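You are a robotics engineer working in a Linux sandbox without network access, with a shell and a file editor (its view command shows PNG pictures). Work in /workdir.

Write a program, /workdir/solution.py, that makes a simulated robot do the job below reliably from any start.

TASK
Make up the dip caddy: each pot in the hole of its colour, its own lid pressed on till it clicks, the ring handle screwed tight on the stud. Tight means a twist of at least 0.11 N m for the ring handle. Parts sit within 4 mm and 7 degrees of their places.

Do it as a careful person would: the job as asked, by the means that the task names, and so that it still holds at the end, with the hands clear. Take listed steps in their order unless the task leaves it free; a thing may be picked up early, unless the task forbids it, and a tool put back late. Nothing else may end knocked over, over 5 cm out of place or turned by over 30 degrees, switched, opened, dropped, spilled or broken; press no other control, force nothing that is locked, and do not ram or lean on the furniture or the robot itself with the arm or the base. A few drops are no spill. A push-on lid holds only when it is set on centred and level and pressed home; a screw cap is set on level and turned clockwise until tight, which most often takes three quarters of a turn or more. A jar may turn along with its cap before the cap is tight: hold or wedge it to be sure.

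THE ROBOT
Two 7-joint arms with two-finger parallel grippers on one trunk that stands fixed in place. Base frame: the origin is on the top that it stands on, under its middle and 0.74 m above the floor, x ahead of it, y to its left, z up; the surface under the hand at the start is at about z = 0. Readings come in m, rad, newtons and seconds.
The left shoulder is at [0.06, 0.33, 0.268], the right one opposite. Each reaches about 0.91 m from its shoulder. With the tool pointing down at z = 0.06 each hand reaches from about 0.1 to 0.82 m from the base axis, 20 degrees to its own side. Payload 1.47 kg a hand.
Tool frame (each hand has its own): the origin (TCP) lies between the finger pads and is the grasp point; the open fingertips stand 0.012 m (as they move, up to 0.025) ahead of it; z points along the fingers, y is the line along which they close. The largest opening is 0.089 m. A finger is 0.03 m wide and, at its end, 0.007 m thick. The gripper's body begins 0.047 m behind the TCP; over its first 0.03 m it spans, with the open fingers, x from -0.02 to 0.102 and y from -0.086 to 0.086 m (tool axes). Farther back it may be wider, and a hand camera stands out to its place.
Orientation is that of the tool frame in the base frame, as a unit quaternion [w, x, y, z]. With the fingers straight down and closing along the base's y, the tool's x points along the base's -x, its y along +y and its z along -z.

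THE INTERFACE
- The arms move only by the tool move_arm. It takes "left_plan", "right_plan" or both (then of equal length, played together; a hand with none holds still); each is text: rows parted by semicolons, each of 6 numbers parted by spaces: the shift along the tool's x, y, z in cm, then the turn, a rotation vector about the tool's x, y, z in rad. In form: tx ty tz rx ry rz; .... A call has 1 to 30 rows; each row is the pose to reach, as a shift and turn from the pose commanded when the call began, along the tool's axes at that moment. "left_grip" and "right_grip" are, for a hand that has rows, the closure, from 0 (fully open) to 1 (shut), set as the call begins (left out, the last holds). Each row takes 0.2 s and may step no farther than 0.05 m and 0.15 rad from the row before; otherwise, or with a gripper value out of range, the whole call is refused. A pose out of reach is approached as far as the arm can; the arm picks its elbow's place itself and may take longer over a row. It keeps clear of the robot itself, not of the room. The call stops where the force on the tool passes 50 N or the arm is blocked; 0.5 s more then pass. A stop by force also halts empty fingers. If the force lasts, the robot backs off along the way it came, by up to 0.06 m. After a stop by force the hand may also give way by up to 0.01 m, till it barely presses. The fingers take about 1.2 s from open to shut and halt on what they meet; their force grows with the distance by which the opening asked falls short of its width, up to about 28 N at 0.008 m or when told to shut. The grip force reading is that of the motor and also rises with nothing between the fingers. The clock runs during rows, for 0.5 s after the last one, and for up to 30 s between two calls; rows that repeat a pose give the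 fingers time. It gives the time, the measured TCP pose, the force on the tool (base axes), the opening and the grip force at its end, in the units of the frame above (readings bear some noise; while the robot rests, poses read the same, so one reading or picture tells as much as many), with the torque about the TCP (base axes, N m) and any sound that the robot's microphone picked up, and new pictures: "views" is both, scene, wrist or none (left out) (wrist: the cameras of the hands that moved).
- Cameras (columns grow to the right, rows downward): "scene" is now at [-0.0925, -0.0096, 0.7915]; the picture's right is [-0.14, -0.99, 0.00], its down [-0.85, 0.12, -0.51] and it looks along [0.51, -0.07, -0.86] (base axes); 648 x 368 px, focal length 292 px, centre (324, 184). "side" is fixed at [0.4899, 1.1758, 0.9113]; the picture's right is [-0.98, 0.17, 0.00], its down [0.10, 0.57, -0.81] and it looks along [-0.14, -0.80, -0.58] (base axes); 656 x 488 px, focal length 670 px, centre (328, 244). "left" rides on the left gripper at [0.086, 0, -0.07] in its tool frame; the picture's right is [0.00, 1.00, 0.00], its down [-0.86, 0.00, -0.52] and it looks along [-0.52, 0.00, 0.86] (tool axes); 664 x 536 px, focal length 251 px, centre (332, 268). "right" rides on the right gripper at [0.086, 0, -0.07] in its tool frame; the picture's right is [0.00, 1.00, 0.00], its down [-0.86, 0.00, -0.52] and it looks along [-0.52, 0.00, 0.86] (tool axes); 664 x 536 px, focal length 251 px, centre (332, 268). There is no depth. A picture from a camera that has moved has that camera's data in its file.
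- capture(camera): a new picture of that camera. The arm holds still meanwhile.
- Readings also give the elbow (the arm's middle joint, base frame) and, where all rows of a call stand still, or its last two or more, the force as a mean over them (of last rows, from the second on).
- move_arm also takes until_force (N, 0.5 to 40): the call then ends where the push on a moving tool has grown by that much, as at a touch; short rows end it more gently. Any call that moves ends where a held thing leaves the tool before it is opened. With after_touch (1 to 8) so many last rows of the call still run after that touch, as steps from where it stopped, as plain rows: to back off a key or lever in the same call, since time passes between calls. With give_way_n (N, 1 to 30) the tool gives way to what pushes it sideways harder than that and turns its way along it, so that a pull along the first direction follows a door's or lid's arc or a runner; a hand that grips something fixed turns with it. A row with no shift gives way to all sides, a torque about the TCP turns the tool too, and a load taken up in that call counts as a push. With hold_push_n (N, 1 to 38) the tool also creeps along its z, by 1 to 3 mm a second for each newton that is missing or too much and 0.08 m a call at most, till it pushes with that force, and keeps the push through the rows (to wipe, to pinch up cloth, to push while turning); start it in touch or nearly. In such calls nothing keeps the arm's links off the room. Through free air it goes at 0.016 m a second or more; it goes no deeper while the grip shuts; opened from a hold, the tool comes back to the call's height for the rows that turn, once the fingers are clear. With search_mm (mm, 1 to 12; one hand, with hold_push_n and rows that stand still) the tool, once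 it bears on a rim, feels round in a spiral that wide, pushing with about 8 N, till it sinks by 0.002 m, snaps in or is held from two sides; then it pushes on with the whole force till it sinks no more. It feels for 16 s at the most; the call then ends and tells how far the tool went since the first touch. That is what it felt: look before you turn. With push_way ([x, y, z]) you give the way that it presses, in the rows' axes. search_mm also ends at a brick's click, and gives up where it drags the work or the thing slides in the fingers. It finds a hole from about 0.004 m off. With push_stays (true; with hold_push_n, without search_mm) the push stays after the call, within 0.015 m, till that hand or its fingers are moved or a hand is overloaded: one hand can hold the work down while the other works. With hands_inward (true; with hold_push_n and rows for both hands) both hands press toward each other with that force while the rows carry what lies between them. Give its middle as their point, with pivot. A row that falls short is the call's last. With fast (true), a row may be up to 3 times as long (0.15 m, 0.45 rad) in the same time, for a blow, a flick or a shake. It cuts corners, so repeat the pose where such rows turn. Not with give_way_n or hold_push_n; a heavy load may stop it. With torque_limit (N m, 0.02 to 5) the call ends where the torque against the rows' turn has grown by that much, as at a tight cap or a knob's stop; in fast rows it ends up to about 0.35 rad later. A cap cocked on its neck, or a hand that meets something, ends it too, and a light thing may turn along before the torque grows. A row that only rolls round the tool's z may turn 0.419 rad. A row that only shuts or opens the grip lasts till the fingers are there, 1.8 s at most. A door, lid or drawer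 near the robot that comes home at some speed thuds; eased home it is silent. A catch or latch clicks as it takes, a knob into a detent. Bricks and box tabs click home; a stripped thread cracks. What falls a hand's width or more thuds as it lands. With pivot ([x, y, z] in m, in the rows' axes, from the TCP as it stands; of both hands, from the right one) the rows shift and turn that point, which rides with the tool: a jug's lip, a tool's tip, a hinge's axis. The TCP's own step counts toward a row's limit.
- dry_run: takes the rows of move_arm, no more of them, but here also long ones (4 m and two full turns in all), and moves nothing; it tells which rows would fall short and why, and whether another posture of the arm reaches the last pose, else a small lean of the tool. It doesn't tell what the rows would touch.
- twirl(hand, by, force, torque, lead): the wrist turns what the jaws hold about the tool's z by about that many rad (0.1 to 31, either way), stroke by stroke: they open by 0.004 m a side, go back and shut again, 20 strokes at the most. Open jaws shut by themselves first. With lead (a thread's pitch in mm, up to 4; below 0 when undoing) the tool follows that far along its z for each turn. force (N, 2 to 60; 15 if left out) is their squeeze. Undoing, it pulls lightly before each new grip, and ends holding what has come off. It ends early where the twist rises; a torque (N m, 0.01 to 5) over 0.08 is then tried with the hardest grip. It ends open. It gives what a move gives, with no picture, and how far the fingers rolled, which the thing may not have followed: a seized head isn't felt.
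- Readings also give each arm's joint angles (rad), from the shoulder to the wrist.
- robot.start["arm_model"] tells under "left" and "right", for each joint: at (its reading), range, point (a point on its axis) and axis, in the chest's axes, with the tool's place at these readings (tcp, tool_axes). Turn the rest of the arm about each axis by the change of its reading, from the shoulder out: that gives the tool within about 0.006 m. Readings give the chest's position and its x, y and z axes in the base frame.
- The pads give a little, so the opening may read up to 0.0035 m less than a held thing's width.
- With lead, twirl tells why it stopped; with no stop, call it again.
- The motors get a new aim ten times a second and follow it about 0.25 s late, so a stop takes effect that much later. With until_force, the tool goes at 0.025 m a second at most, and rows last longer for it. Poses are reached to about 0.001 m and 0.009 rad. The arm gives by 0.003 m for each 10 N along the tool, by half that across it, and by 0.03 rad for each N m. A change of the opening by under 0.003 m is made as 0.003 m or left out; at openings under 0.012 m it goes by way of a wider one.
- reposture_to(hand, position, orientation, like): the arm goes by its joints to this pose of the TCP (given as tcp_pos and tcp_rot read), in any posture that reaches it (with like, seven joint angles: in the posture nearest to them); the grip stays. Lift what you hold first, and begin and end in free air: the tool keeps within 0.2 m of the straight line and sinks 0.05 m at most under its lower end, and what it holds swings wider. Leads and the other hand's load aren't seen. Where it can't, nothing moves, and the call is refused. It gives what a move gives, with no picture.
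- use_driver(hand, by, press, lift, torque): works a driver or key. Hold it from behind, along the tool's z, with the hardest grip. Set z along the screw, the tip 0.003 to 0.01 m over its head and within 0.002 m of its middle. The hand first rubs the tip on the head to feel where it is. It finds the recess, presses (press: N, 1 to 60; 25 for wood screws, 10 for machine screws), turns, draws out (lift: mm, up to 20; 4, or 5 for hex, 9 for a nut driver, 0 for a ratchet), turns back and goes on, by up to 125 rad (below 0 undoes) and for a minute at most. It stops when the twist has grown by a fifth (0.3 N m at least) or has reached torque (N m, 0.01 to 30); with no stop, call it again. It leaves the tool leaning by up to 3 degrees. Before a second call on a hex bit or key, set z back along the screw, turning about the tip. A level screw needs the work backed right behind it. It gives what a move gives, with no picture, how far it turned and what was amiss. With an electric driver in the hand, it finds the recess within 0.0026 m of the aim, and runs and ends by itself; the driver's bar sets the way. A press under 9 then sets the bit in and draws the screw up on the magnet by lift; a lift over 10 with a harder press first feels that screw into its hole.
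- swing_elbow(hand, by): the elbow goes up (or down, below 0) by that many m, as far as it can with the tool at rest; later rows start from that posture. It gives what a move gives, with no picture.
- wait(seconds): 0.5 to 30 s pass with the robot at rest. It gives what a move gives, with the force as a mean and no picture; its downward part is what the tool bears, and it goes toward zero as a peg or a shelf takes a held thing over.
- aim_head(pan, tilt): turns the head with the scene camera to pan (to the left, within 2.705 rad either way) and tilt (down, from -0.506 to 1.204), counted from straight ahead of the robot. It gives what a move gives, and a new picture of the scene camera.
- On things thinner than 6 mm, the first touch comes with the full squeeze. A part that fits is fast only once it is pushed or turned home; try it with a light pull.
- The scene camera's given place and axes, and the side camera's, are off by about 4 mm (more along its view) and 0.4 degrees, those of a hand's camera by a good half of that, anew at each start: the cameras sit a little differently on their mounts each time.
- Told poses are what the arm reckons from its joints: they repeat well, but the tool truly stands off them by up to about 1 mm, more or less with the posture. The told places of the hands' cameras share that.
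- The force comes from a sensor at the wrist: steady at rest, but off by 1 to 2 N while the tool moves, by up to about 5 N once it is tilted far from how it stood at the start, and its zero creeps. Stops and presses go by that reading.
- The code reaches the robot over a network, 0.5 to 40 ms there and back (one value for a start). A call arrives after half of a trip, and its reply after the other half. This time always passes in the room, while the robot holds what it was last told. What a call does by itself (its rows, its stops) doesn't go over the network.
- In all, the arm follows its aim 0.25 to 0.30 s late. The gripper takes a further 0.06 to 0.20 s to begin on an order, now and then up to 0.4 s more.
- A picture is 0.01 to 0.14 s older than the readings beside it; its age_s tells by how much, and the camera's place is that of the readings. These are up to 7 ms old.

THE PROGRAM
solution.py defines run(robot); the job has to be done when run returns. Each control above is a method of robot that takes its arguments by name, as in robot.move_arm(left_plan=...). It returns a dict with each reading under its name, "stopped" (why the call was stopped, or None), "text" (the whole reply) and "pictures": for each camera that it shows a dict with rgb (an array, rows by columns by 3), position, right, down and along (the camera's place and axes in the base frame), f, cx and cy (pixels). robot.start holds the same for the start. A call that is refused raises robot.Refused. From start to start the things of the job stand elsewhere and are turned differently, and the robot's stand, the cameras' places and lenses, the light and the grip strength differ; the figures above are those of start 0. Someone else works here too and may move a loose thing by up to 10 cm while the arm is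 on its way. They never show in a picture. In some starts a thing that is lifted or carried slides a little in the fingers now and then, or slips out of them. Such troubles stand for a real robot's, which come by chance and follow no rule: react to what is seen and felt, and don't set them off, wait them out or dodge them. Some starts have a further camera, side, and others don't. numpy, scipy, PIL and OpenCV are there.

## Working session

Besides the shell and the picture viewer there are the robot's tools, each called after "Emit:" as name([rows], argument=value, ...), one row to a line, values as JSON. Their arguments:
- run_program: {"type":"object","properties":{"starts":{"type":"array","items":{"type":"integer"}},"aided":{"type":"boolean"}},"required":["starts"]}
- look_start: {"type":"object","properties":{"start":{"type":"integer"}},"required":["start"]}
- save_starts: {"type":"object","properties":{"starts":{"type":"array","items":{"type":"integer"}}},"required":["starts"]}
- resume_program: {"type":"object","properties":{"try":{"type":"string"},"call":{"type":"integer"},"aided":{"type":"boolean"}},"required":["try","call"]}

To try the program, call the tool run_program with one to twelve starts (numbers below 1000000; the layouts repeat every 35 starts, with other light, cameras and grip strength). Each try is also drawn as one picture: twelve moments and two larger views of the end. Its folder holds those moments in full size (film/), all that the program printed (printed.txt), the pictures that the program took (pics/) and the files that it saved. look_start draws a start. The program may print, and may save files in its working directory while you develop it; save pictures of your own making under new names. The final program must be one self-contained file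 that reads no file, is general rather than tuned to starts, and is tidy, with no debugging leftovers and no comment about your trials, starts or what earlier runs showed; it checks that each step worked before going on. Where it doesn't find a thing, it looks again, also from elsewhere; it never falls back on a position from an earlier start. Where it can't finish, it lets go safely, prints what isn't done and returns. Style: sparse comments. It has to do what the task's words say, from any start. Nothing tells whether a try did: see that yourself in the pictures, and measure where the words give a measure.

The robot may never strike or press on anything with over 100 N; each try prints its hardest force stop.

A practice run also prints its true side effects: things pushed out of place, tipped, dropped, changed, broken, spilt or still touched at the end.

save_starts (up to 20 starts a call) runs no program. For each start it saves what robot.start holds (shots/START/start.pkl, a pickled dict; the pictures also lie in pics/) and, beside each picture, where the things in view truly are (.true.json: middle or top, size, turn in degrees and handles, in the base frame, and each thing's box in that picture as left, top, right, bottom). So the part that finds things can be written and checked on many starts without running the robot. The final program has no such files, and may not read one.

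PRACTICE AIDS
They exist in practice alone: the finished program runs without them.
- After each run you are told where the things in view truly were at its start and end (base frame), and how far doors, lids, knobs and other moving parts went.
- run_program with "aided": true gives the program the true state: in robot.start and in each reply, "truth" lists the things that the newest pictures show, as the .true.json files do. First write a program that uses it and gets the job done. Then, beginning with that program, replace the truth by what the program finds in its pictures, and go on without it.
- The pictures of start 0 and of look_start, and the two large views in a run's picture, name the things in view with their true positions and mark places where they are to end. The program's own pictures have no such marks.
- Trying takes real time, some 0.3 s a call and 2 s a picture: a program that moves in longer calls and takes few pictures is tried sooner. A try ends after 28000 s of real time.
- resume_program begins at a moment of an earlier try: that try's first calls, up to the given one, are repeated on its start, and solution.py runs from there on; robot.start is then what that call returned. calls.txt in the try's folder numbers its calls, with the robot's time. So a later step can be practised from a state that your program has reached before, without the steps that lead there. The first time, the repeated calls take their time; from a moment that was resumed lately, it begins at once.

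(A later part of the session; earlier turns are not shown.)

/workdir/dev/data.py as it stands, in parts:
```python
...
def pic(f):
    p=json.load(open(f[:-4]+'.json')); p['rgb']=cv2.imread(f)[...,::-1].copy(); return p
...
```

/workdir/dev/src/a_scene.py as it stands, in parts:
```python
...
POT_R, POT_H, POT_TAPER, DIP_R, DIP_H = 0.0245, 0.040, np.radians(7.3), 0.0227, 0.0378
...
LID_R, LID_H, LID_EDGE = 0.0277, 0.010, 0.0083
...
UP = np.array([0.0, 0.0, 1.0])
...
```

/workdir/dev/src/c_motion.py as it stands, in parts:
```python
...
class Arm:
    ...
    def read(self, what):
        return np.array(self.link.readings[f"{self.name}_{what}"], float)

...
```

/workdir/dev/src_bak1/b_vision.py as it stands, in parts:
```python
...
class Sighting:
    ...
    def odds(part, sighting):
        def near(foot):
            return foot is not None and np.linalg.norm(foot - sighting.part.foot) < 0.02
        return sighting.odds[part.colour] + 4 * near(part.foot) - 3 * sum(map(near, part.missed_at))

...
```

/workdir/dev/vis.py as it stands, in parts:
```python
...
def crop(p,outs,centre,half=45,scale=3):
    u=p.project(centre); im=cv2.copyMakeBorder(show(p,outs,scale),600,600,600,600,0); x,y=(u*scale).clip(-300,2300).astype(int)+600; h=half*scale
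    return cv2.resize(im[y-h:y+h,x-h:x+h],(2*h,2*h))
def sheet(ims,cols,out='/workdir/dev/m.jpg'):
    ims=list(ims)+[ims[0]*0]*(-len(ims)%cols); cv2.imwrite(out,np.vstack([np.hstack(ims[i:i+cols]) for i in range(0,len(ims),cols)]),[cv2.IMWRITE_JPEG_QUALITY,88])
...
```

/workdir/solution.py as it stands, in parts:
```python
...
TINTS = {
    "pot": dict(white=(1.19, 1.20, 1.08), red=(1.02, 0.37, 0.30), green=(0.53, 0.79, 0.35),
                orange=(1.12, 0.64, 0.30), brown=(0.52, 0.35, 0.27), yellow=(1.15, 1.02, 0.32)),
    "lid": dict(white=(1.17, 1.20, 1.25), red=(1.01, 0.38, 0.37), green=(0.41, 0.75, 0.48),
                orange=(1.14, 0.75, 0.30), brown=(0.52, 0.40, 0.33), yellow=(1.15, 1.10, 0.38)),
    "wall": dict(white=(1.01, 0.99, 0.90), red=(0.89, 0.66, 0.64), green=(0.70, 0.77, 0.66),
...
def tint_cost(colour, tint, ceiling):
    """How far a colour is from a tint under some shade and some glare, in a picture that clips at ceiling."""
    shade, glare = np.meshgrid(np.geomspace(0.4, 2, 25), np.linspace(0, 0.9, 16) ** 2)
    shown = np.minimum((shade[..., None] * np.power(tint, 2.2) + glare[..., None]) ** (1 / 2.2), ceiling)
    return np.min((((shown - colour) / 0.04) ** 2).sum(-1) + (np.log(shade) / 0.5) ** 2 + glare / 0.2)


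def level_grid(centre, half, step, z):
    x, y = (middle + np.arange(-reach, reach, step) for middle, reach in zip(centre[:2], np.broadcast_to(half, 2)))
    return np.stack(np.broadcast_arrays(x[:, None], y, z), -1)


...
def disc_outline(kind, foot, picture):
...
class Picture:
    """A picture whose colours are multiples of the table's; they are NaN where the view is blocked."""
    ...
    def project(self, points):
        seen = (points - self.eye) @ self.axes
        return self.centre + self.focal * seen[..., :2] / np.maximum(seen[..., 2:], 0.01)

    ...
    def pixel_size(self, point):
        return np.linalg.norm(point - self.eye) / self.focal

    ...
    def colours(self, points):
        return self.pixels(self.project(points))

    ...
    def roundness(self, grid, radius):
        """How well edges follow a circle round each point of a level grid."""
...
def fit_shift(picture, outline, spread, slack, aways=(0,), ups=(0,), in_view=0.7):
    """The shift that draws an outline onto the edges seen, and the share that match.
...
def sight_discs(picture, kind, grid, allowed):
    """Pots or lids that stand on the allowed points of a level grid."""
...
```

Emit:
run_program(starts=[1012,1013,1014,1015,1016,1017,1018,1019,1020,1021,1022,1023])

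```text
start 1012: the program ran to its end; ended at 657 s after 402 calls; force stops 0; side effects: none; picture: runs/046_start1012/film.png
truly, at the start (base frame, m): black dip caddy middle [0.312, -0.224, 0.019], turned -89.0 degrees; garlic dip pot middle [0.097, -0.052, 0.02], turned -114.0 degrees; hot dip pot middle [0.261, 0.147, 0.02], turned -159.0 degrees; herb dip pot middle [0.354, 0.004, 0.02], turned 168.0 degrees; almond dip pot middle [0.423, 0.185, 0.02], turned 60.0 degrees; gravy dip pot middle [0.386, 0.078, 0.02], turned 9.0 degrees; mustard dip pot middle [0.113, -0.192, 0.02], turned -56.0 degrees; white dip lid middle [0.278, -0.423, 0.005], turned -41.0 degrees; red dip lid middle [0.31, -0.786, 0.005], turned -133.0 degrees; green dip lid middle [0.447, -0.463, 0.005], turned -100.0 degrees; orange dip lid middle [0.498, -0.643, 0.005], turned 75.0 degrees; brown dip lid middle [0.314, -0.553, 0.005], turned 21.0 degrees; yellow dip lid middle [0.09, -0.628, 0.005], turned 104.0 degrees; ring handle middle [0.298, -0.637, 0.01], turned 157.0 degrees; leaflet middle [0.582, -0.185, 0.133], turned -91.0 degrees
truly, at the end (base frame, m): black dip caddy middle [0.312, -0.224, 0.019], turned -89.0 degrees; garlic dip pot middle [0.357, -0.145, 0.026], turned -94.0 degrees; hot dip pot middle [0.357, -0.225, 0.026], turned 165.0 degrees; almond dip pot middle [0.268, -0.144, 0.026], turned 23.0 degrees; gravy dip pot middle [0.269, -0.224, 0.026], turned -11.0 degrees; mustard dip pot middle [0.27, -0.305, 0.026], turned -116.0 degrees; white dip lid middle [0.357, -0.145, 0.044], turned 19.0 degrees; red dip lid middle [0.357, -0.225, 0.044], turned -37.0 degrees; green dip lid middle [0.356, -0.304, 0.044], turned -35.0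 degrees; orange dip lid middle [0.268, -0.144, 0.044], turned 154.0 degrees; brown dip lid middle [0.269, -0.224, 0.044], turned 140.0 degrees; yellow dip lid middle [0.27, -0.305, 0.044], turned -156.0 degrees; ring handle middle [0.312, -0.224, 0.088], turned -90.0 degrees
The caddy is made up.

start 1013: the program ran to its end; ended at 725 s after 612 calls; force stops 0; side effects: none; picture: runs/046_start1013/film.png
truly, at the start (base frame, m): black dip caddy middle [0.29, -0.25, 0.019], turned -90.0 degrees; garlic dip pot middle [0.286, -0.025, 0.02], turned 87.0 degrees; hot dip pot middle [0.353, 0.075, 0.02], turned 143.0 degrees; herb dip pot middle [0.448, 0.069, 0.02], turned -59.0 degrees; almond dip pot middle [0.132, -0.104, 0.02], turned 71.0 degrees; gravy dip pot middle [0.132, 0.055, 0.02], turned -149.0 degrees; mustard dip pot middle [0.214, 0.006, 0.02], turned -88.0 degrees; white dip lid middle [0.345, -0.503, 0.005], turned 13.0 degrees; red dip lid middle [0.231, -0.462, 0.005], turned -159.0 degrees; green dip lid middle [0.367, -0.614, 0.005], turned -137.0 degrees; orange dip lid middle [0.348, -0.423, 0.005], turned 1.0 degrees; brown dip lid middle [0.56, -0.582, 0.005], turned 45.0 degrees; yellow dip lid middle [0.149, -0.568, 0.005], turned -139.0 degrees; ring handle middle [0.438, -0.479, 0.01], turned 177.0 degrees; leaflet middle [0.596, -0.251, 0.133], turned -88.0 degrees
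truly, at the end (base frame, m): black dip caddy middle [0.29, -0.25, 0.019], turned -90.0 degrees; gravy dip pot middle [0.244, -0.249, 0.026], turned 155.0 degrees; mustard dip pot middle [0.245, -0.33, 0.026], turned -148.0 degrees; white dip lid middle [0.334, -0.171, 0.044], turned 88.0 degrees; red dip lid middle [0.334, -0.25, 0.044], turned -79.0 degrees; green dip lid middle [0.333, -0.33, 0.044], turned -98.0 degrees; orange dip lid middle [0.245, -0.169, 0.044], turned 121.0 degrees; brown dip lid middle [0.244, -0.249, 0.044], turned -149.0 degrees; yellow dip lid middle [0.245, -0.33, 0.044], turned -60.0 degrees; ring handle middle [0.29, -0.25, 0.088], turned -90.0 degrees
420 s: the brown lid slipped out of the fingers
The caddy is made up.

start 1014: the program ran to its end; ended at 641 s after 413 calls; force stops 0; side effects: none; picture: runs/046_start1014/film.png
truly, at the start (base frame, m): black dip caddy middle [0.271, 0.043, 0.019], turned 38.0 degrees; garlic dip pot middle [0.267, 0.36, 0.02], turned -118.0 degrees; hot dip pot middle [0.516, 0.391, 0.02], turned 141.0 degrees; herb dip pot middle [0.356, 0.347, 0.02], turned 14.0 degrees; almond dip pot middle [0.42, 0.479, 0.02], turned 93.0 degrees; gravy dip pot middle [0.198, 0.27, 0.02], turned 37.0 degrees; mustard dip pot middle [0.432, 0.24, 0.02], turned -8.0 degrees; white dip lid middle [0.367, -0.154, 0.005], turned -87.0 degrees; red dip lid middle [0.292, -0.358, 0.005], turned -152.0 degrees; green dip lid middle [0.165, -0.176, 0.005], turned -110.0 degrees; orange dip lid middle [0.404, -0.26, 0.005], turned -35.0 degrees; brown dip lid middle [0.268, -0.21, 0.005], turned 40.0 degrees; yellow dip lid middle [0.064, -0.228, 0.005], turned 61.0 degrees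; ring handle middle [0.406, -0.395, 0.01], turned 140.0 degrees; leaflet middle [0.588, 0.058, 0.133], turned -86.0 degrees
truly, at the end (base frame, m): black dip caddy middle [0.271, 0.044, 0.019], turned 37.0 degrees; garlic dip pot middle [0.182, 0.029, 0.026], turned 161.0 degrees; hot dip pot middle [0.244, 0.08, 0.026], turned 80.0 degrees; herb dip pot middle [0.309, 0.127, 0.026], turned -27.0 degrees; almond dip pot middle [0.234, -0.042, 0.026], turned -7.0 degrees; gravy dip pot middle [0.299, 0.007, 0.026], turned 17.0 degrees; mustard dip pot middle [0.361, 0.055, 0.026], turned -88.0 degrees; white dip lid middle [0.182, 0.029, 0.044], turned -88.0 degrees; red dip lid middle [0.244, 0.08, 0.044], turned -74.0 degrees; green dip lid middle [0.309, 0.127, 0.044], turned -111.0 degrees; orange dip lid middle [0.234, -0.042, 0.044], turned 4.0 degrees; brown dip lid middle [0.299, 0.007, 0.044], turned 60.0 degrees; yellow dip lid middle [0.361, 0.055, 0.044], turned 21.0 degrees; ring handle middle [0.271, 0.044, 0.088], turned 37.0 degrees
297 s: the fingers did not shut on the red lid
300 s: the red lid is not where it was
The caddy is made up.

start 1015: the program ran to its end; ended at 784 s after 528 calls; force stops 0; side effects: none; picture: runs/046_start1015/film.png
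truly, at the start (base frame, m): black dip caddy middle [0.29, -0.05, 0.019], turned -90.0 degrees; garlic dip pot middle [0.493, 0.364, 0.02], turned -133.0 degrees; hot dip pot middle [0.246, 0.131, 0.02], turned -5.0 degrees; herb dip pot middle [0.416, 0.229, 0.02], turned 37.0 degrees; almond dip pot middle [0.419, 0.155, 0.02], turned -90.0 degrees; gravy dip pot middle [0.322, 0.138, 0.02], turned -97.0 degrees; mustard dip pot middle [0.436, -0.002, 0.02], turned -149.0 degrees; white dip lid middle [0.417, -0.314, 0.005], turned 17.0 degrees; red dip lid middle [0.564, -0.33, 0.005], turned 120.0 degrees; green dip lid middle [0.241, -0.273, 0.005], turned 9.0 degrees; orange dip lid middle [0.21, -0.441, 0.005], turned 49.0 degrees; brown dip lid middle [0.452, -0.45, 0.005], turned 14.0 degrees; yellow dip lid middle [0.434, -0.137, 0.005], turned -4.0 degrees; ring handle middle [0.323, -0.28, 0.01], turned 3.0 degrees; leaflet middle [0.591, -0.021, 0.133], turned -93.0 degrees
truly, at the end (base frame, m): black dip caddy middle [0.29, -0.05, 0.019], turned -90.0 degrees; garlic dip pot middle [0.334, 0.028, 0.026], turned -173.0 degrees; hot dip pot middle [0.335, -0.05, 0.026], turned -4.0 degrees; herb dip pot middle [0.333, -0.131, 0.026], turned 15.0 degrees; almond dip pot middle [0.246, 0.029, 0.026], turned -114.0 degrees; gravy dip pot middle [0.244, -0.05, 0.026], turned -117.0 degrees; mustard dip pot middle [0.247, -0.13, 0.026], turned -169.0 degrees; white dip lid middle [0.334, 0.028, 0.044], turned 77.0 degrees; red dip lid middle [0.335, -0.05, 0.044], turned 160.0 degrees; green dip lid middle [0.333, -0.131, 0.044], turned 29.0 degrees; orange dip lid middle [0.246, 0.029, 0.044], turned 149.0 degrees; brown dip lid middle [0.244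, -0.05, 0.044], turned 71.0 degrees; yellow dip lid middle [0.247, -0.13, 0.044], turned -103.0 degrees; ring handle middle [0.29, -0.05, 0.088], turned -90.0 degrees
179 s: the orange pot slipped out of the fingers
468 s: the fingers did not shut on the brown lid
471 s: the brown lid is not where it was
554 s: the ring handle slipped out of the fingers
630 s: the right hand did not get there: it fell short
The caddy is made up.

start 1016: the program ran to its end; ended at 1029 s after 664 calls; force stops 0; side effects: none; picture: runs/046_start1016/film.png
truly, at the start (base frame, m): black dip caddy middle [0.351, -0.124, 0.019], turned 93.0 degrees; garlic dip pot middle [0.296, 0.17, 0.02], turned 9.0 degrees; hot dip pot middle [0.319, 0.08, 0.02], turned -108.0 degrees; herb dip pot middle [0.454, 0.282, 0.02], turned 64.0 degrees; almond dip pot middle [0.174, 0.281, 0.02], turned -70.0 degrees; gravy dip pot middle [0.176, 0.156, 0.02], turned -133.0 degrees; mustard dip pot middle [0.398, 0.191, 0.02], turned -125.0 degrees; white dip lid middle [0.409, -0.401, 0.005], turned 126.0 degrees; red dip lid middle [0.202, -0.328, 0.005], turned -58.0 degrees; green dip lid middle [0.141, 0.031, 0.005], turned 147.0 degrees; orange dip lid middle [0.465, -0.559, 0.005], turned 179.0 degrees; brown dip lid middle [0.152, -0.142, 0.005], turned -44.0 degrees; yellow dip lid middle [0.611, -0.311, 0.005], turned -31.0 degrees; ring handle middle [0.322, -0.501, 0.01], turned 177.0 degrees; leaflet middle [0.58, -0.002, 0.133], turned -95.0 degrees
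truly, at the end (base frame, m): black dip caddy middle [0.35, -0.125, 0.019], turned 93.0 degrees; garlic dip pot middle [0.311, -0.206, 0.026], turned -31.0 degrees; hot dip pot middle [0.304, -0.129, 0.026], turned -112.0 degrees; herb dip pot middle [0.302, -0.046, 0.026], turned -1.0 degrees; almond dip pot middle [0.4, -0.203, 0.026], turned -75.0 degrees; gravy dip pot middle [0.395, -0.121, 0.026], turned -174.0 degrees; mustard dip pot middle [0.389, -0.042, 0.026], turned 155.0 degrees; white dip lid middle [0.311, -0.206, 0.044], turned 145.0 degrees; red dip lid middle [0.304, -0.129, 0.044], turned -2.0 degrees; green dip lid middle [0.302, -0.046, 0.044], turned 146.0 degrees; orange dip lid middle [0.4, -0.203, 0.044], turned -141.0 degrees; brown dip lid middle [0.395, -0.121, 0.044], turned -64.0 degrees; yellow dip lid middle [0.611, -0.311, 0.005], turned -31.0 degrees; ring handle middle [0.35, -0.125, 0.088], turned -87.0 degrees
198 s: the orange pot slipped out of the fingers
246 s: no hand can take the orange pot
347 s: the orange pot slipped out of the fingers
641 s: the yellow lid is nowhere to be seen
690 s: the yellow lid is nowhere to be seen
731 s: the yellow lid is nowhere to be seen
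769 s: the yellow lid is nowhere to be seen
812 s: the yellow lid is nowhere to be seen
855 s: the yellow lid is nowhere to be seen
Not done: the yellow lid

start 1017: the program ran to its end; ended at 633 s after 414 calls; force stops 0; side effects: none; picture: runs/046_start1017/film.png
truly, at the start (base frame, m): black dip caddy middle [0.305, -0.252, 0.019], turned -92.0 degrees; garlic dip pot middle [0.384, 0.001, 0.02], turned -104.0 degrees; hot dip pot middle [0.14, -0.135, 0.02], turned -43.0 degrees; herb dip pot middle [0.265, 0.169, 0.02], turned -75.0 degrees; almond dip pot middle [0.263, -0.023, 0.02], turned 139.0 degrees; gravy dip pot middle [0.41, 0.123, 0.02], turned 86.0 degrees; mustard dip pot middle [0.121, -0.038, 0.02], turned 92.0 degrees; white dip lid middle [0.453, -0.459, 0.005], turned -158.0 degrees; red dip lid middle [0.132, -0.23, 0.005], turned 57.0 degrees; green dip lid middle [0.304, -0.662, 0.005], turned -152.0 degrees; orange dip lid middle [0.482, -0.629, 0.005], turned -49.0 degrees; brown dip lid middle [0.388, -0.558, 0.005], turned -165.0 degrees; yellow dip lid middle [0.313, -0.467, 0.005], turned -58.0 degrees; ring handle middle [0.111, -0.521, 0.01], turned -99.0 degrees; leaflet middle [0.554, -0.189, 0.133], turned -93.0 degrees
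truly, at the end (base frame, m): black dip caddy middle [0.305, -0.252, 0.019], turned -92.0 degrees; garlic dip pot middle [0.353, -0.174, 0.026], turned -124.0 degrees; hot dip pot middle [0.35, -0.253, 0.026], turned -102.0 degrees; almond dip pot middle [0.263, -0.171, 0.026], turned 137.0 degrees; gravy dip pot middle [0.261, -0.25, 0.026], turned 62.0 degrees; white dip lid middle [0.353, -0.174, 0.044], turned -38.0 degrees; red dip lid middle [0.35, -0.253, 0.044], turned 17.0 degrees; green dip lid middle [0.347, -0.334, 0.044], turned -93.0 degrees; orange dip lid middle [0.263, -0.171, 0.044], turned 15.0 degrees; brown dip lid middle [0.261, -0.25, 0.044], turned -105.0 degrees; yellow dip lid middle [0.258, -0.331, 0.044], turned -38.0 degrees; ring handle middle [0.305, -0.252, 0.088], turned -92.0 degrees
187 s: the fingers did not shut on the orange pot
191 s: the orange pot is not where it was
The caddy is made up.

start 1018: the program ran to its end; ended at 850 s after 526 calls; force stops 0; side effects: none; picture: runs/046_start1018/film.png
truly, at the start (base frame, m): black dip caddy middle [0.207, -0.091, 0.019], turned 96.0 degrees; garlic dip pot middle [0.138, 0.183, 0.02], turned -63.0 degrees; hot dip pot middle [0.314, 0.097, 0.02], turned 158.0 degrees; herb dip pot middle [0.452, 0.155, 0.02], turned -120.0 degrees; almond dip pot middle [0.231, 0.101, 0.02], turned -89.0 degrees; gravy dip pot middle [0.021, -0.091, 0.02], turned -164.0 degrees; mustard dip pot middle [0.315, 0.245, 0.02], turned 36.0 degrees; white dip lid middle [0.022, -0.198, 0.005], turned -70.0 degrees; red dip lid middle [0.483, -0.462, 0.005], turned -100.0 degrees; green dip lid middle [0.188, -0.345, 0.005], turned -99.0 degrees; orange dip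 lid middle [0.028, -0.489, 0.005], turned -80.0 degrees; brown dip lid middle [-0.074, -0.287, 0.005], turned -104.0 degrees; yellow dip lid middle [0.203, -0.538, 0.005], turned 54.0 degrees; ring handle middle [0.269, -0.442, 0.01], turned -96.0 degrees; leaflet middle [0.474, -0.178, 0.133], turned -85.0 degrees
truly, at the end (base frame, m): black dip caddy middle [0.207, -0.09, 0.019], turned 96.0 degrees; herb dip pot middle [0.154, -0.017, 0.026], turned 168.0 degrees; mustard dip pot middle [0.243, -0.008, 0.026], turned -4.0 degrees; white dip lid middle [0.172, -0.173, 0.044], turned -130.0 degrees; red dip lid middle [0.163, -0.094, 0.044], turned 39.0 degrees; green dip lid middle [0.154, -0.017, 0.044], turned -39.0 degrees; orange dip lid middle [0.26, -0.165, 0.044], turned 60.0 degrees; brown dip lid middle [0.252, -0.085, 0.044], turned 125.0 degrees; yellow dip lid middle [0.243, -0.008, 0.044], turned 174.0 degrees; ring handle middle [0.207, -0.09, 0.088], turned -84.0 degrees
425 s: the brown lid slipped out of the fingers
650 s: the ring handle slipped out of the fingers
The caddy is made up.

start 1019: the program ran to its end; ended at 638 s after 399 calls; force stops 0; side effects: none; picture: runs/046_start1019/film.png
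truly, at the start (base frame, m): black dip caddy middle [0.28, -0.051, 0.019], turned -176.0 degrees; garlic dip pot middle [0.283, 0.199, 0.02], turned -161.0 degrees; hot dip pot middle [0.401, 0.206, 0.02], turned 146.0 degrees; herb dip pot middle [0.413, 0.286, 0.02], turned -163.0 degrees; almond dip pot middle [0.312, 0.3, 0.02], turned -45.0 degrees; gravy dip pot middle [0.034, 0.191, 0.02], turned -17.0 degrees; mustard dip pot middle [0.496, 0.253, 0.02], turned 40.0 degrees; white dip lid middle [0.563, -0.307, 0.005], turned -173.0 degrees; red dip lid middle [0.432, -0.509, 0.005], turned -46.0 degrees; green dip lid middle [0.182, -0.229, 0.005], turned 56.0 degrees; orange dip lid middle [0.268, -0.438, 0.005], turned 36.0 degrees; brown dip lid middle [0.267, -0.245, 0.005], turned -4.0 degrees; yellow dip lid middle [0.033, -0.219, 0.005], turned 24.0 degrees; ring handle middle [0.348, -0.352, 0.01], turned 92.0 degrees; leaflet middle [0.597, -0.03, 0.133], turned -93.0 degrees
truly, at the end (base frame, m): black dip caddy middle [0.281, -0.051, 0.019], turned -176.0 degrees; garlic dip pot middle [0.362, -0.089, 0.026], turned 179.0 degrees; hot dip pot middle [0.285, -0.096, 0.026], turned 126.0 degrees; herb dip pot middle [0.205, -0.1, 0.026], turned 133.0 degrees; almond dip pot middle [0.356, -0.003, 0.026], turned -86.0 degrees; gravy dip pot middle [0.278, -0.005, 0.026], turned 22.0 degrees; mustard dip pot middle [0.198, -0.012, 0.026], turned -19.0 degrees; white dip lid middle [0.362, -0.089, 0.044], turned -73.0 degrees; red dip lid middle [0.285, -0.096, 0.044], turned 34.0 degrees; green dip lid middle [0.205, -0.1, 0.044], turned 56.0 degrees; orange dip lid middle [0.356, -0.003, 0.044], turned 96.0 degrees; brown dip lid middle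 [0.278, -0.005, 0.044], turned 36.0 degrees; yellow dip lid middle [0.198, -0.012, 0.044], turned -36.0 degrees; ring handle middle [0.281, -0.051, 0.088], turned -176.0 degrees
The caddy is made up.

start 1020: the program ran to its end; ended at 781 s after 508 calls; force stops 0; side effects: none; picture: runs/046_start1020/film.png
truly, at the start (base frame, m): black dip caddy middle [0.236, 0.059, 0.019], turned -178.0 degrees; garlic dip pot middle [0.137, 0.219, 0.02], turned 42.0 degrees; hot dip pot middle [0.268, 0.229, 0.02], turned 66.0 degrees; herb dip pot middle [0.392, 0.381, 0.02], turned 52.0 degrees; almond dip pot middle [0.543, 0.296, 0.02], turned 146.0 degrees; gravy dip pot middle [0.408, 0.274, 0.02], turned -120.0 degrees; mustard dip pot middle [0.37, 0.198, 0.02], turned -95.0 degrees; white dip lid middle [0.416, -0.101, 0.005], turned 176.0 degrees; red dip lid middle [0.299, -0.232, 0.005], turned -117.0 degrees; green dip lid middle [0.221, -0.124, 0.005], turned 6.0 degrees; orange dip lid middle [0.556, -0.357, 0.005], turned -140.0 degrees; brown dip lid middle [0.325, -0.125, 0.005], turned -27.0 degrees; yellow dip lid middle [0.188, -0.271, 0.005], turned 152.0 degrees; ring handle middle [0.448, -0.268, 0.01], turned -128.0 degrees; leaflet middle [0.569, 0.004, 0.133], turned -90.0 degrees
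truly, at the end (base frame, m): black dip caddy middle [0.195, 0.022, 0.019], turned -177.0 degrees; herb dip pot middle [0.116, -0.025, 0.026], turned -8.0 degrees; mustard dip pot middle [0.113, 0.062, 0.026], turned -155.0 degrees; white dip lid middle [0.276, -0.018, 0.044], turned 176.0 degrees; red dip lid middle [0.197, -0.022, 0.044], turned -77.0 degrees; green dip lid middle [0.116, -0.025, 0.044], turned -53.0 degrees; orange dip lid middle [0.273, 0.069, 0.044], turned -80.0 degrees; brown dip lid middle [0.192, 0.067, 0.044], turned 4.0 degrees; yellow dip lid middle [0.113, 0.062, 0.044], turned 151.0 degrees; ring handle middle [0.195, 0.022, 0.088], turned 3.0 degrees
84 s: the left camera's views of the caddy do not agree
606 s: the ring handle slipped out of the fingers
The caddy is made up.

start 1021: the program ran to its end; ended at 613 s after 411 calls; force stops 0; side effects: none; picture: runs/046_start1021/film.png
truly, at the start (base frame, m): black dip caddy middle [0.246, -0.151, 0.019], turned 179.0 degrees; garlic dip pot middle [0.544, 0.081, 0.02], turned 101.0 degrees; hot dip pot middle [0.214, -0.007, 0.02], turned 98.0 degrees; herb dip pot middle [0.231, 0.099, 0.02], turned -105.0 degrees; almond dip pot middle [0.101, 0.032, 0.02], turned 145.0 degrees; gravy dip pot middle [0.383, 0.064, 0.02], turned 10.0 degrees; mustard dip pot middle [0.461, 0.206, 0.02], turned -155.0 degrees; white dip lid middle [0.344, -0.321, 0.005], turned 139.0 degrees; red dip lid middle [0.329, -0.422, 0.005], turned 31.0 degrees; green dip lid middle [0.226, -0.322, 0.005], turned 14.0 degrees; orange dip lid middle [0.495, -0.517, 0.005], turned -47.0 degrees; brown dip lid middle [0.133, -0.436, 0.005], turned -34.0 degrees; yellow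 dip lid middle [0.335, -0.549, 0.005], turned 64.0 degrees; ring handle middle [0.46, -0.657, 0.01], turned 41.0 degrees; leaflet middle [0.603, -0.211, 0.133], turned -90.0 degrees
truly, at the end (base frame, m): black dip caddy middle [0.246, -0.151, 0.019], turned 179.0 degrees; garlic dip pot middle [0.325, -0.198, 0.026], turned -20.0 degrees; hot dip pot middle [0.244, -0.197, 0.026], turned 98.0 degrees; herb dip pot middle [0.166, -0.192, 0.026], turned -126.0 degrees; almond dip pot middle [0.326, -0.11, 0.026], turned 85.0 degrees; gravy dip pot middle [0.247, -0.107, 0.026], turned -11.0 degrees; mustard dip pot middle [0.167, -0.106, 0.026], turned 145.0 degrees; white dip lid middle [0.325, -0.198, 0.044], turned 159.0 degrees; red dip lid middle [0.244, -0.197, 0.044], turned 91.0 degrees; green dip lid middle [0.166, -0.192, 0.044], turned 54.0 degrees; orange dip lid middle [0.326, -0.11, 0.044], turned 12.0 degrees; brown dip lid middle [0.247, -0.107, 0.044], turned 66.0 degrees; yellow dip lid middle [0.167, -0.106, 0.044], turned 164.0 degrees; ring handle middle [0.246, -0.151, 0.088], turned -2.0 degrees
The caddy is made up.

start 1022: the program ran to its end; ended at 809 s after 494 calls; force stops 0; side effects: none; picture: runs/046_start1022/film.png
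truly, at the start (base frame, m): black dip caddy middle [0.177, 0.009, 0.019], turned -98.0 degrees; garlic dip pot middle [0.431, 0.39, 0.02], turned -179.0 degrees; hot dip pot middle [0.094, 0.214, 0.02], turned 91.0 degrees; herb dip pot middle [0.191, 0.387, 0.02], turned 14.0 degrees; almond dip pot middle [0.295, 0.334, 0.02], turned -10.0 degrees; gravy dip pot middle [0.344, 0.109, 0.02], turned 10.0 degrees; mustard dip pot middle [0.423, 0.252, 0.02], turned -45.0 degrees; white dip lid middle [0.353, -0.178, 0.005], turned 108.0 degrees; red dip lid middle [0.326, -0.47, 0.005], turned 54.0 degrees; green dip lid middle [0.037, -0.204, 0.005], turned -32.0 degrees; orange dip lid middle [0.178, -0.249, 0.005], turned 15.0 degrees; brown dip lid middle [0.396, -0.022, 0.005], turned 162.0 degrees; yellow dip lid middle [0.401, -0.258, 0.005], turned 94.0 degrees; ring handle middle [0.6, -0.239, 0.01], turned 63.0 degrees; leaflet middle [0.591, 0.054, 0.133], turned -87.0 degrees
truly, at the end (base frame, m): black dip caddy middle [0.177, 0.009, 0.019], turned -98.0 degrees; garlic dip pot middle [0.231, 0.081, 0.026], turned 122.0 degrees; almond dip pot middle [0.145, 0.093, 0.026], turned -90.0 degrees; white dip lid middle [0.231, 0.081, 0.044], turned 108.0 degrees; red dip lid middle [0.222, 0.0, 0.044], turned 153.0 degrees; green dip lid middle [0.21, -0.079, 0.044], turned -72.0 degrees; orange dip lid middle [0.145, 0.093, 0.044], turned 36.0 degrees; brown dip lid middle [0.132, 0.016, 0.044], turned 179.0 degrees; yellow dip lid middle [0.121, -0.065, 0.044], turned 174.0 degrees; ring handle middle [0.177, 0.009, 0.088], turned -98.0 degrees
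163 s: the green pot slipped out of the fingers
539 s: the fingers did not shut on the brown lid
543 s: the brown lid is not where it was
The caddy is made up.

start 1023: the program ran to its end; ended at 649 s after 422 calls; force stops 0; side effects: none; picture: runs/046_start1023/film.png
truly, at the start (base frame, m): black dip caddy middle [0.29, 0.15, 0.019], turned -90.0 degrees; garlic dip pot middle [0.266, 0.478, 0.02], turned 9.0 degrees; hot dip pot middle [0.066, 0.137, 0.02], turned -61.0 degrees; herb dip pot middle [0.399, 0.427, 0.02], turned -87.0 degrees; almond dip pot middle [0.287, 0.387, 0.02], turned -36.0 degrees; gravy dip pot middle [0.433, 0.242, 0.02], turned 149.0 degrees; mustard dip pot middle [0.502, 0.465, 0.02], turned -69.0 degrees; white dip lid middle [0.103, -0.032, 0.005], turned -130.0 degrees; red dip lid middle [0.197, -0.183, 0.005], turned 11.0 degrees; green dip lid middle [0.301, -0.053, 0.005], turned -117.0 degrees; orange dip lid middle [0.401, -0.093, 0.005], turned -91.0 degrees; brown dip lid middle [0.407, -0.288, 0.005], turned 118.0 degrees; yellow dip lid middle [0.451, -0.187, 0.005], turned 130.0 degrees; ring handle middle [0.435, 0.023, 0.01], turned 151.0 degrees; leaflet middle [0.593, 0.189, 0.133], turned -92.0 degrees
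truly, at the end (base frame, m): black dip caddy middle [0.29, 0.15, 0.019], turned -90.0 degrees; garlic dip pot middle [0.335, 0.23, 0.026], turned -51.0 degrees; hot dip pot middle [0.335, 0.15, 0.026], turned -21.0 degrees; herb dip pot middle [0.335, 0.07, 0.026], turned -147.0 degrees; almond dip pot middle [0.247, 0.231, 0.026], turned -76.0 degrees; gravy dip pot middle [0.246, 0.149, 0.026], turned -171.0 degrees; mustard dip pot middle [0.245, 0.069, 0.026], turned 111.0 degrees; white dip lid middle [0.335, 0.23, 0.044], turned -90.0 degrees; red dip lid middle [0.335, 0.15, 0.044], turned 52.0 degrees; green dip lid middle [0.335, 0.07, 0.044], turned -97.0 degrees; orange dip lid middle [0.247, 0.231, 0.044], turned -71.0 degrees; brown dip lid middle [0.246, 0.149, 0.044], turned 158.0 degrees; yellow dip lid middle [0.245, 0.069, 0.044], turned 169.0 degrees; ring handle middle [0.29, 0.15, 0.088], turned -90.0 degrees
198 s: the brown pot is not where it was
The caddy is made up.
```

```bash
cd /workdir && ls runs/046_start1016/pics | wc -l; ls runs/046_start1016/pics | head -40 | tr '\n' ' '; cat dev/data.py
```

```text
280
000_left.json 000_left.png 000_right.json 000_right.png 000_scene.json 000_scene.png 000_side.json 000_side.png 010_left.json 010_left.png 013_left.json 013_left.png 016_left.json 016_left.png 020_left.json 020_left.png 026_right.json 026_right.png 029_right.json 029_right.png 032_right.json 032_right.png 036_right.json 036_right.png 039_scene.json 039_scene.png 040_scene.json 040_scene.png 045_right.json 045_right.png 048_right.json 048_right.png 052_right.json 052_right.png 061_left.json 061_left.png 065_left.json 065_left.png 068_left.json 068_left.png import json, glob, os, numpy as np, cv2
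from scipy.spatial.transform import Rotation as Rot
def pic(f):
    p=json.load(open(f[:-4]+'.json')); p['rgb']=cv2.imread(f)[...,::-1].copy(); return p
def metas(d):
    M=[json.loads(l) for l in open(d+'/meta.jsonl')]
    files=sorted((f for f in glob.glob(d+'/pics/*.png') if not os.path.basename(f).startswith('000')),key=lambda f:int(os.path.basename(f).split('_')[0]))
    k=0
    for m in M:
        c=m['camera']
        while True:
            f=files[k]; k+=1
            if not f.endswith(c+'.png'): continue
            if c=='scene': break
            R=Rot.from_quat(np.roll(m['readings'][c+'_tcp_rot'],-1)).as_matrix()
            if np.linalg.norm(np.array(json.load(open(f[:-4]+'.json'))['position'])-m['readings'][c+'_tcp_pos']-R@[.086,0,-.07])<.008: break
        m['file']=f; m['tag']=m['tag'].replace('reach_for','grab')
    return M
RUNS=sorted(glob.glob('/workdir/runs/01[1-4]_*')); NEW=sorted(d for d in glob.glob('/workdir/runs/0[2-9]*_*') if os.path.exists(d+'/states'))
if __name__=='__main__':
    import collections
    for d in RUNS:
        m=metas(d); print(os.path.basename(d),len(m),end='; ')
    print(collections.Counter((x['tag'],x['held']) for x in m)); print(json.load(open(m[0]['file'][:-4]+'.json'))); print(m[20]['truth']['ring handle'])
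N=dict(zip('white red green orange brown yellow'.split(),'garlic hot herb almond gravy mustard'.split()))
def tn(p):
    _,c,k=str(p).split(); return 'ring handle' if k=='handle' else f'{c} dip lid' if k=='lid' else f'{N[c]} dip pot'
```

View /workdir/runs/046_start1016/film.png

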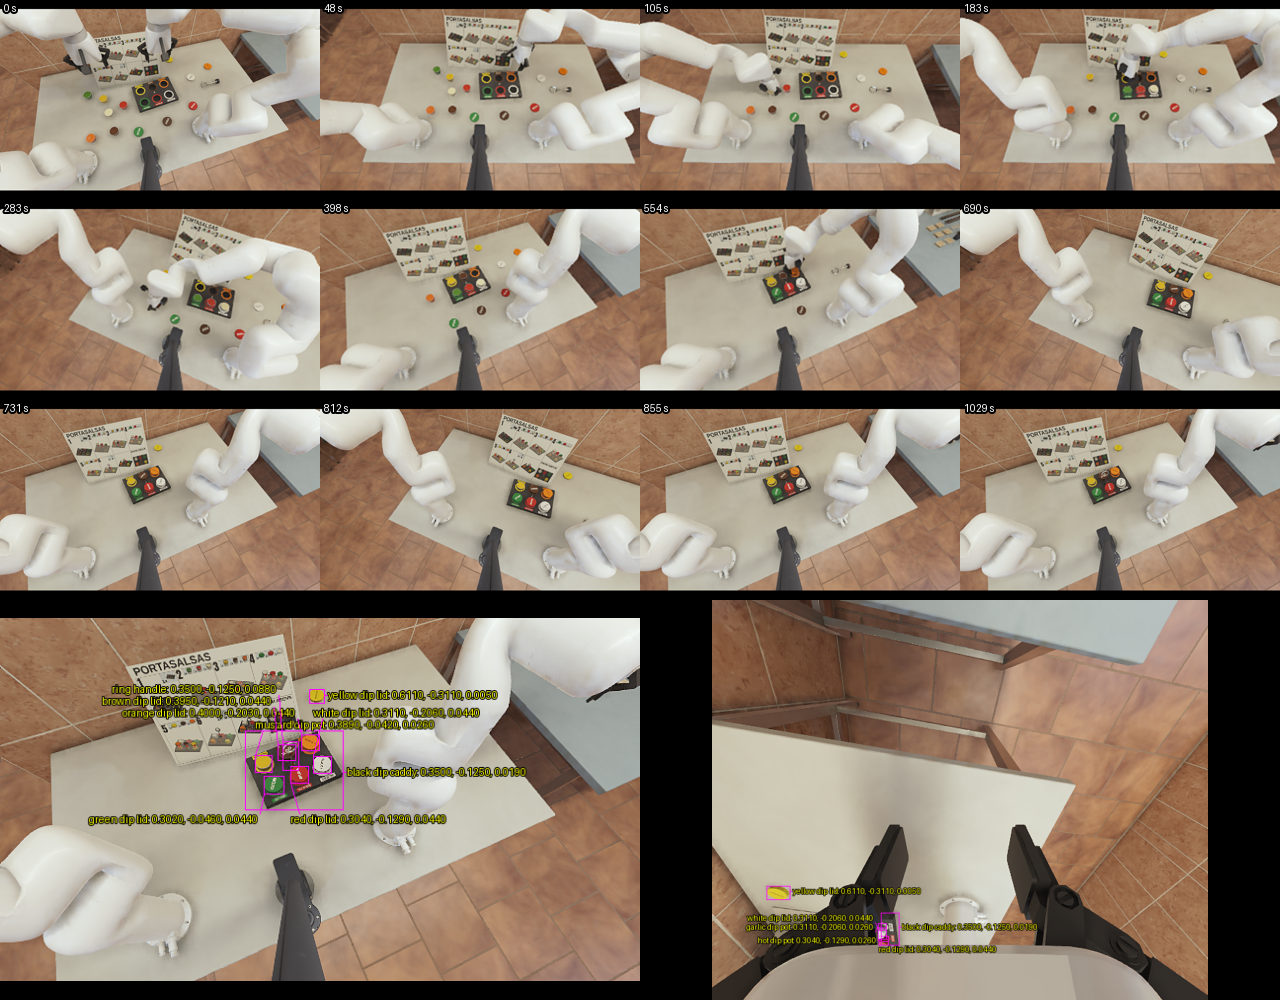

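```bash
cd /workdir && cat > /tmp/y1.py <<'E'
exec(open('/workdir/dev/vis.py').read())
d='/workdir/runs/046_start1016'
files=sorted(glob.glob(d+'/pics/*.png'),key=lambda f:int(os.path.basename(f).split('_')[0]))
foot=np.array([0.611,-0.311,0])
ims=[]
for f in files:
    if 'side' in f: continue
    cam=f.split('_')[-1][:-4]
    p=Picture(cam,pic(f),np.zeros(6))
    u=p.project(foot)
    if not(0<u[0]<p.rgb.shape[1] and 0<u[1]<p.rgb.shape[0]): continue
    g=level_grid(foot,0.06,0.0025,0)
    r=p.roundness(g+LID_EDGE*UP,LID_R)
    S=list(sight_discs(p,'lid',g,True))
    S=[s for s in S if np.linalg.norm(s.part.foot-foot)<.02]
    print(os.path.basename(f),p.eye.round(2),f'px {p.pixel_size(foot)*1e3:.2f} round {np.nanmax(r[18:30,18:30]):.2f}',[(s.part.foot.round(3)[:2],round(s.odds['yellow'],1)) for s in S])
    if len(ims)<24: ims.append(crop(p,[],foot,30,3))
sheet(ims,6)
E
python3 /tmp/y1.py | head -70
```

```text
000_scene.png [-0.1  -0.02  0.79] px 3.90 round 0.34 []
000_left.png [0.28 0.13 0.4 ] px 2.69 round 0.19 []
000_right.png [ 0.28 -0.15  0.39] px 2.14 round 0.79 [(array([ 0.609, -0.312]), np.float64(-7.9))]
026_right.png [ 0.27 -0.06  0.45] px 2.45 round 0.81 [(array([ 0.607, -0.31 ]), np.float64(-7.0))]
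029_right.png [ 0.4  -0.33  0.45] px 1.97 round 0.75 [(array([ 0.606, -0.311]), np.float64(-7.9))]
032_right.png [ 0.27 -0.6   0.45] px 2.51 round 0.81 [(array([ 0.609, -0.312]), np.float64(-6.5))]
036_right.png [-0.02 -0.66  0.45] px 3.38 round 0.75 [(array([ 0.607, -0.318]), np.float64(-9.1))]
039_scene.png [-0.1   0.    0.78] px 3.92 round 0.75 [(array([ 0.604, -0.31 ]), np.float64(-6.2))]
040_scene.png [-0.1   0.    0.78] px 3.92 round 0.76 [(array([ 0.604, -0.31 ]), np.float64(-5.8))]
045_right.png [ 0.32 -0.09  0.22] px 1.70 round 0.81 [(array([ 0.608, -0.312]), np.float64(-6.9))]
061_left.png [ 0.31 -0.15  0.22] px 1.62 round 0.81 [(array([ 0.607, -0.311]), np.float64(-3.4))]
165_left.png [0.19 0.8  0.44] px 5.07 round 0.01 []
174_right.png [ 0.49 -0.1   0.44] px 2.02 round 0.73 [(array([ 0.608, -0.309]), np.float64(-5.9))]
177_right.png [ 0.51 -0.52  0.45] px 2.01 round 0.84 [(array([ 0.61 , -0.311]), np.float64(-1.9))]
180_right.png [ 0.19 -0.8   0.45] px 3.13 round 0.75 [(array([ 0.61 , -0.314]), np.float64(-8.0))]
183_right.png [-0.23 -0.72  0.45] px 4.14 round 0.07 []
186_scene.png [-0.1   0.02  0.78] px 3.95 round 0.77 [(array([ 0.604, -0.312]), np.float64(-5.8))]
187_scene.png [-0.1   0.02  0.78] px 3.95 round 0.77 [(array([ 0.604, -0.312]), np.float64(-5.5))]
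253_right.png [0.23 0.04 0.45] px 2.74 round 0.76 [(array([ 0.607, -0.311]), np.float64(-10.0))]
256_right.png [ 0.46 -0.23  0.44] px 1.91 round 0.87 [(array([ 0.609, -0.31 ]), np.float64(-1.9))]
259_right.png [ 0.39 -0.58  0.45] px 2.26 round 0.84 [(array([ 0.61 , -0.312]), np.float64(-4.9))]
263_right.png [ 0.07 -0.74  0.45] px 3.28 round 0.76 [(array([ 0.608, -0.315]), np.float64(-9.3))]
266_scene.png [-0.1  -0.02  0.78] px 3.90 round 0.73 [(array([ 0.606, -0.31 ]), np.float64(-5.3))]
267_scene.png [-0.1  -0.02  0.78] px 3.90 round 0.74 [(array([ 0.606, -0.309]), np.float64(-4.5))]
436_right.png [ 0.27 -0.07  0.45] px 2.45 round 0.82 [(array([ 0.608, -0.311]), np.float64(-7.0))]
439_right.png [ 0.4  -0.33  0.45] px 1.97 round 0.73 [(array([ 0.607, -0.311]), np.float64(-8.1))]
442_right.png [ 0.27 -0.6   0.44] px 2.51 round 0.80 [(array([ 0.612, -0.312]), np.float64(-6.2))]
445_right.png [-0.02 -0.66  0.45] px 3.38 round 0.75 [(array([ 0.607, -0.315]), np.float64(-8.8))]
448_scene.png [-0.1   0.    0.78] px 3.92 round 0.75 [(array([ 0.604, -0.31 ]), np.float64(-5.6))]
449_scene.png [-0.1   0.    0.78] px 3.92 round 0.75 [(array([ 0.604, -0.31 ]), np.float64(-5.9))]
461_left.png [0.19 0.8  0.44] px 5.07 round 0.03 []
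470_right.png [ 0.49 -0.1   0.45] px 2.04 round 0.76 [(array([ 0.608, -0.309]), np.float64(-4.6))]
473_right.png [ 0.51 -0.52  0.44] px 2.01 round 0.86 [(array([ 0.612, -0.313]), np.float64(-1.1))]
476_right.png [ 0.19 -0.8   0.45] px 3.13 round 0.76 [(array([ 0.609, -0.315]), np.float64(-8.0))]
479_right.png [-0.23 -0.73  0.45] px 4.14 round 0.06 []
482_scene.png [-0.1   0.02  0.78] px 3.95 round 0.76 [(array([ 0.604, -0.312]), np.float64(-6.0))]
483_scene.png [-0.1   0.02  0.78] px 3.95 round 0.77 [(array([ 0.604, -0.312]), np.float64(-5.4))]
502_right.png [0.23 0.04 0.45] px 2.74 round 0.78 [(array([ 0.606, -0.31 ]), np.float64(-9.5))]
505_right.png [ 0.46 -0.23  0.44] px 1.91 round 0.87 [(array([ 0.609, -0.31 ]), np.float64(-2.4))]
508_right.png [ 0.38 -0.58  0.45] px 2.26 round 0.84 [(array([ 0.61 , -0.312]), np.float64(-5.0))]
512_right.png [ 0.07 -0.74  0.45] px 3.28 round 0.76 [(array([ 0.609, -0.314]), np.float64(-8.9))]
515_scene.png [-0.1  -0.02  0.78] px 3.90 round 0.74 [(array([ 0.606, -0.309]), np.float64(-5.2))]
516_scene.png [-0.1  -0.02  0.78] px 3.90 round 0.72 [(array([ 0.606, -0.309]), np.float64(-5.3))]
533_right.png [ 0.27 -0.06  0.45] px 2.44 round 0.82 [(array([ 0.607, -0.311]), np.float64(-7.8))]
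536_right.png [ 0.4  -0.33  0.44] px 1.97 round 0.73 [(array([ 0.607, -0.311]), np.float64(-7.2))]
539_right.png [ 0.27 -0.6   0.45] px 2.51 round 0.80 [(array([ 0.609, -0.313]), np.float64(-6.0))]
542_right.png [-0.02 -0.66  0.44] px 3.37 round 0.75 [(array([ 0.607, -0.315]), np.float64(-9.8))]
545_scene.png [-0.1  -0.    0.78] px 3.92 round 0.75 [(array([ 0.604, -0.31 ]), np.float64(-6.5))]
546_scene.png [-0.1  -0.    0.78] px 3.92 round 0.75 [(array([ 0.604, -0.31 ]), np.float64(-6.6))]
555_left.png [0.19 0.8  0.45] px 5.06 round 0.01 []
563_right.png [ 0.49 -0.1   0.44] px 2.03 round 0.76 [(array([ 0.609, -0.31 ]), np.float64(-5.8))]
566_right.png [ 0.51 -0.52  0.44] px 2.00 round 0.85 [(array([ 0.61 , -0.311]), np.float64(-2.1))]
569_right.png [ 0.19 -0.8   0.45] px 3.13 round 0.75 [(array([ 0.61 , -0.314]), np.float64(-8.5))]
572_right.png [-0.23 -0.73  0.45] px 4.14 round 0.06 []
576_scene.png [-0.1   0.02  0.78] px 3.95 round 0.77 [(array([ 0.604, -0.312]), np.float64(-6.0))]
577_scene.png [-0.1   0.02  0.78] px 3.95 round 0.78 [(array([ 0.604, -0.312]), np.float64(-5.7))]
596_right.png [0.23 0.04 0.45] px 2.74 round 0.77 [(array([ 0.607, -0.31 ]), np.float64(-10.3))]
599_right.png [ 0.46 -0.23  0.45] px 1.91 round 0.88 [(array([ 0.609, -0.311]), np.float64(-1.8))]
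602_right.png [ 0.39 -0.58  0.45] px 2.26 round 0.84 [(array([ 0.61 , -0.312]), np.float64(-4.9))]
605_right.png [ 0.07 -0.74  0.45] px 3.28 round 0.74 [(array([ 0.609, -0.315]), np.float64(-9.1))]
608_scene.png [-0.1  -0.02  0.78] px 3.90 round 0.74 [(array([ 0.606, -0.309]), np.float64(-6.7))]
609_scene.png [-0.1  -0.02  0.78] px 3.90 round 0.73 [(array([ 0.606, -0.309]), np.float64(-6.5))]
629_right.png [0.37 0.18 0.26] px 2.40 round 0.23 []
634_right.png [0.37 0.18 0.26] px 2.39 round 0.22 []
637_right.png [ 0.34 -0.04  0.27] px 1.87 round 0.53 [(array([ 0.608, -0.31 ]), np.float64(-11.7))]
```

```bash
cd /workdir && cat > /tmp/y2.py <<'E'
exec(open('/workdir/dev/vis.py').read())
d='/workdir/runs/046_start1016/pics/'
foot=np.array([0.611,-0.311,0])
for n in '000_right 026_right 029_right 032_right 040_scene 045_right 061_left 177_right 256_right'.split():
    p=Picture(n[4:],pic(d+n+'.png'),np.zeros(6))
    g=level_grid(foot,0.06,0.0025,0)
    for kind in('lid','pot'):
      for s in sight_discs(p,kind,g,True):
        f=s.part.foot; top=LID_EDGE if kind=='lid' else DIP_H
        _,match=fit_shift(p,disc_outline(kind,f,p),(0.005,0.005,1e-6),0.0022)
        face=p.colours(level_grid(f,0.0145,0.0007,top)); col=np.nanmedian(face.reshape(-1,3),0); grey=face.mean(-1)
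        let=np.percentile(np.abs(grey-ndimage.median_filter(grey,13)),96)
        print(n,kind,f'match {match:.2f} let {let:.3f} col',col.round(2),'tint',round(3.8*np.sqrt(tint_cost(col,TINTS[kind]['yellow'],p.ceiling)),1),'odds',round(s.odds['yellow'],1),'table',(254/p.ceiling).round())
E
python3 /tmp/y2.py
```

```text
000_right lid match 0.76 let 0.034 col [1.09 1.01 0.22] tint 13.3 odds -7.9 table [200. 204. 187.]
000_right pot match 0.55 let 0.046 col [1.09 1.01 0.22] tint 9.0 odds -6.1 table [200. 204. 187.]
026_right lid match 0.77 let 0.041 col [1.09 1.02 0.21] tint 13.6 odds -7.0 table [193. 199. 184.]
026_right pot match 0.39 let 0.048 col [1.09 1.03 0.21] tint 10.2 odds -9.6 table [193. 199. 184.]
029_right lid match 0.83 let 0.059 col [1.06 1.   0.23] tint 11.5 odds -7.9 table [187. 191. 176.]
029_right pot match 0.61 let 0.059 col [1.06 1.   0.23] tint 8.5 odds -6.2 table [187. 191. 176.]
032_right lid match 0.75 let 0.034 col [1.07 1.01 0.23] tint 11.9 odds -6.5 table [197. 202. 185.]
032_right pot match 0.49 let 0.037 col [1.07 1.01 0.23] tint 8.7 odds -6.0 table [197. 202. 185.]
040_scene lid match 0.85 let 0.065 col [1.11 1.02 0.2 ] tint 14.6 odds -5.8 table [194. 190. 172.]
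040_scene pot match 0.58 let 0.075 col [1.11 1.02 0.21] tint 10.2 odds -9.6 table [194. 190. 172.]
045_right lid match 0.73 let 0.035 col [1.14 1.05 0.25] tint 11.7 odds -6.9 table [177. 181. 166.]
045_right pot match 0.65 let 0.047 col [1.14 1.06 0.25] tint 7.8 odds -3.7 table [177. 181. 166.]
061_left lid match 0.79 let 0.067 col [1.09 1.03 0.23] tint 11.6 odds -3.4 table [209. 203. 180.]
061_left pot match 0.59 let 0.074 col [1.09 1.03 0.23] tint 8.9 odds -7.8 table [209. 203. 180.]
177_right lid match 0.81 let 0.039 col [1.01 0.92 0.24] tint 8.9 odds -1.9 table [188. 192. 176.]
177_right pot match 0.47 let 0.041 col [1.01 0.92 0.24] tint 4.9 odds -3.3 table [188. 192. 176.]
256_right lid match 0.80 let 0.057 col [1.07 0.99 0.24] tint 10.4 odds -1.9 table [196. 201. 185.]
256_right pot match 0.38 let 0.060 col [1.07 0.99 0.24] tint 7.1 odds -7.9 table [196. 201. 185.]
```

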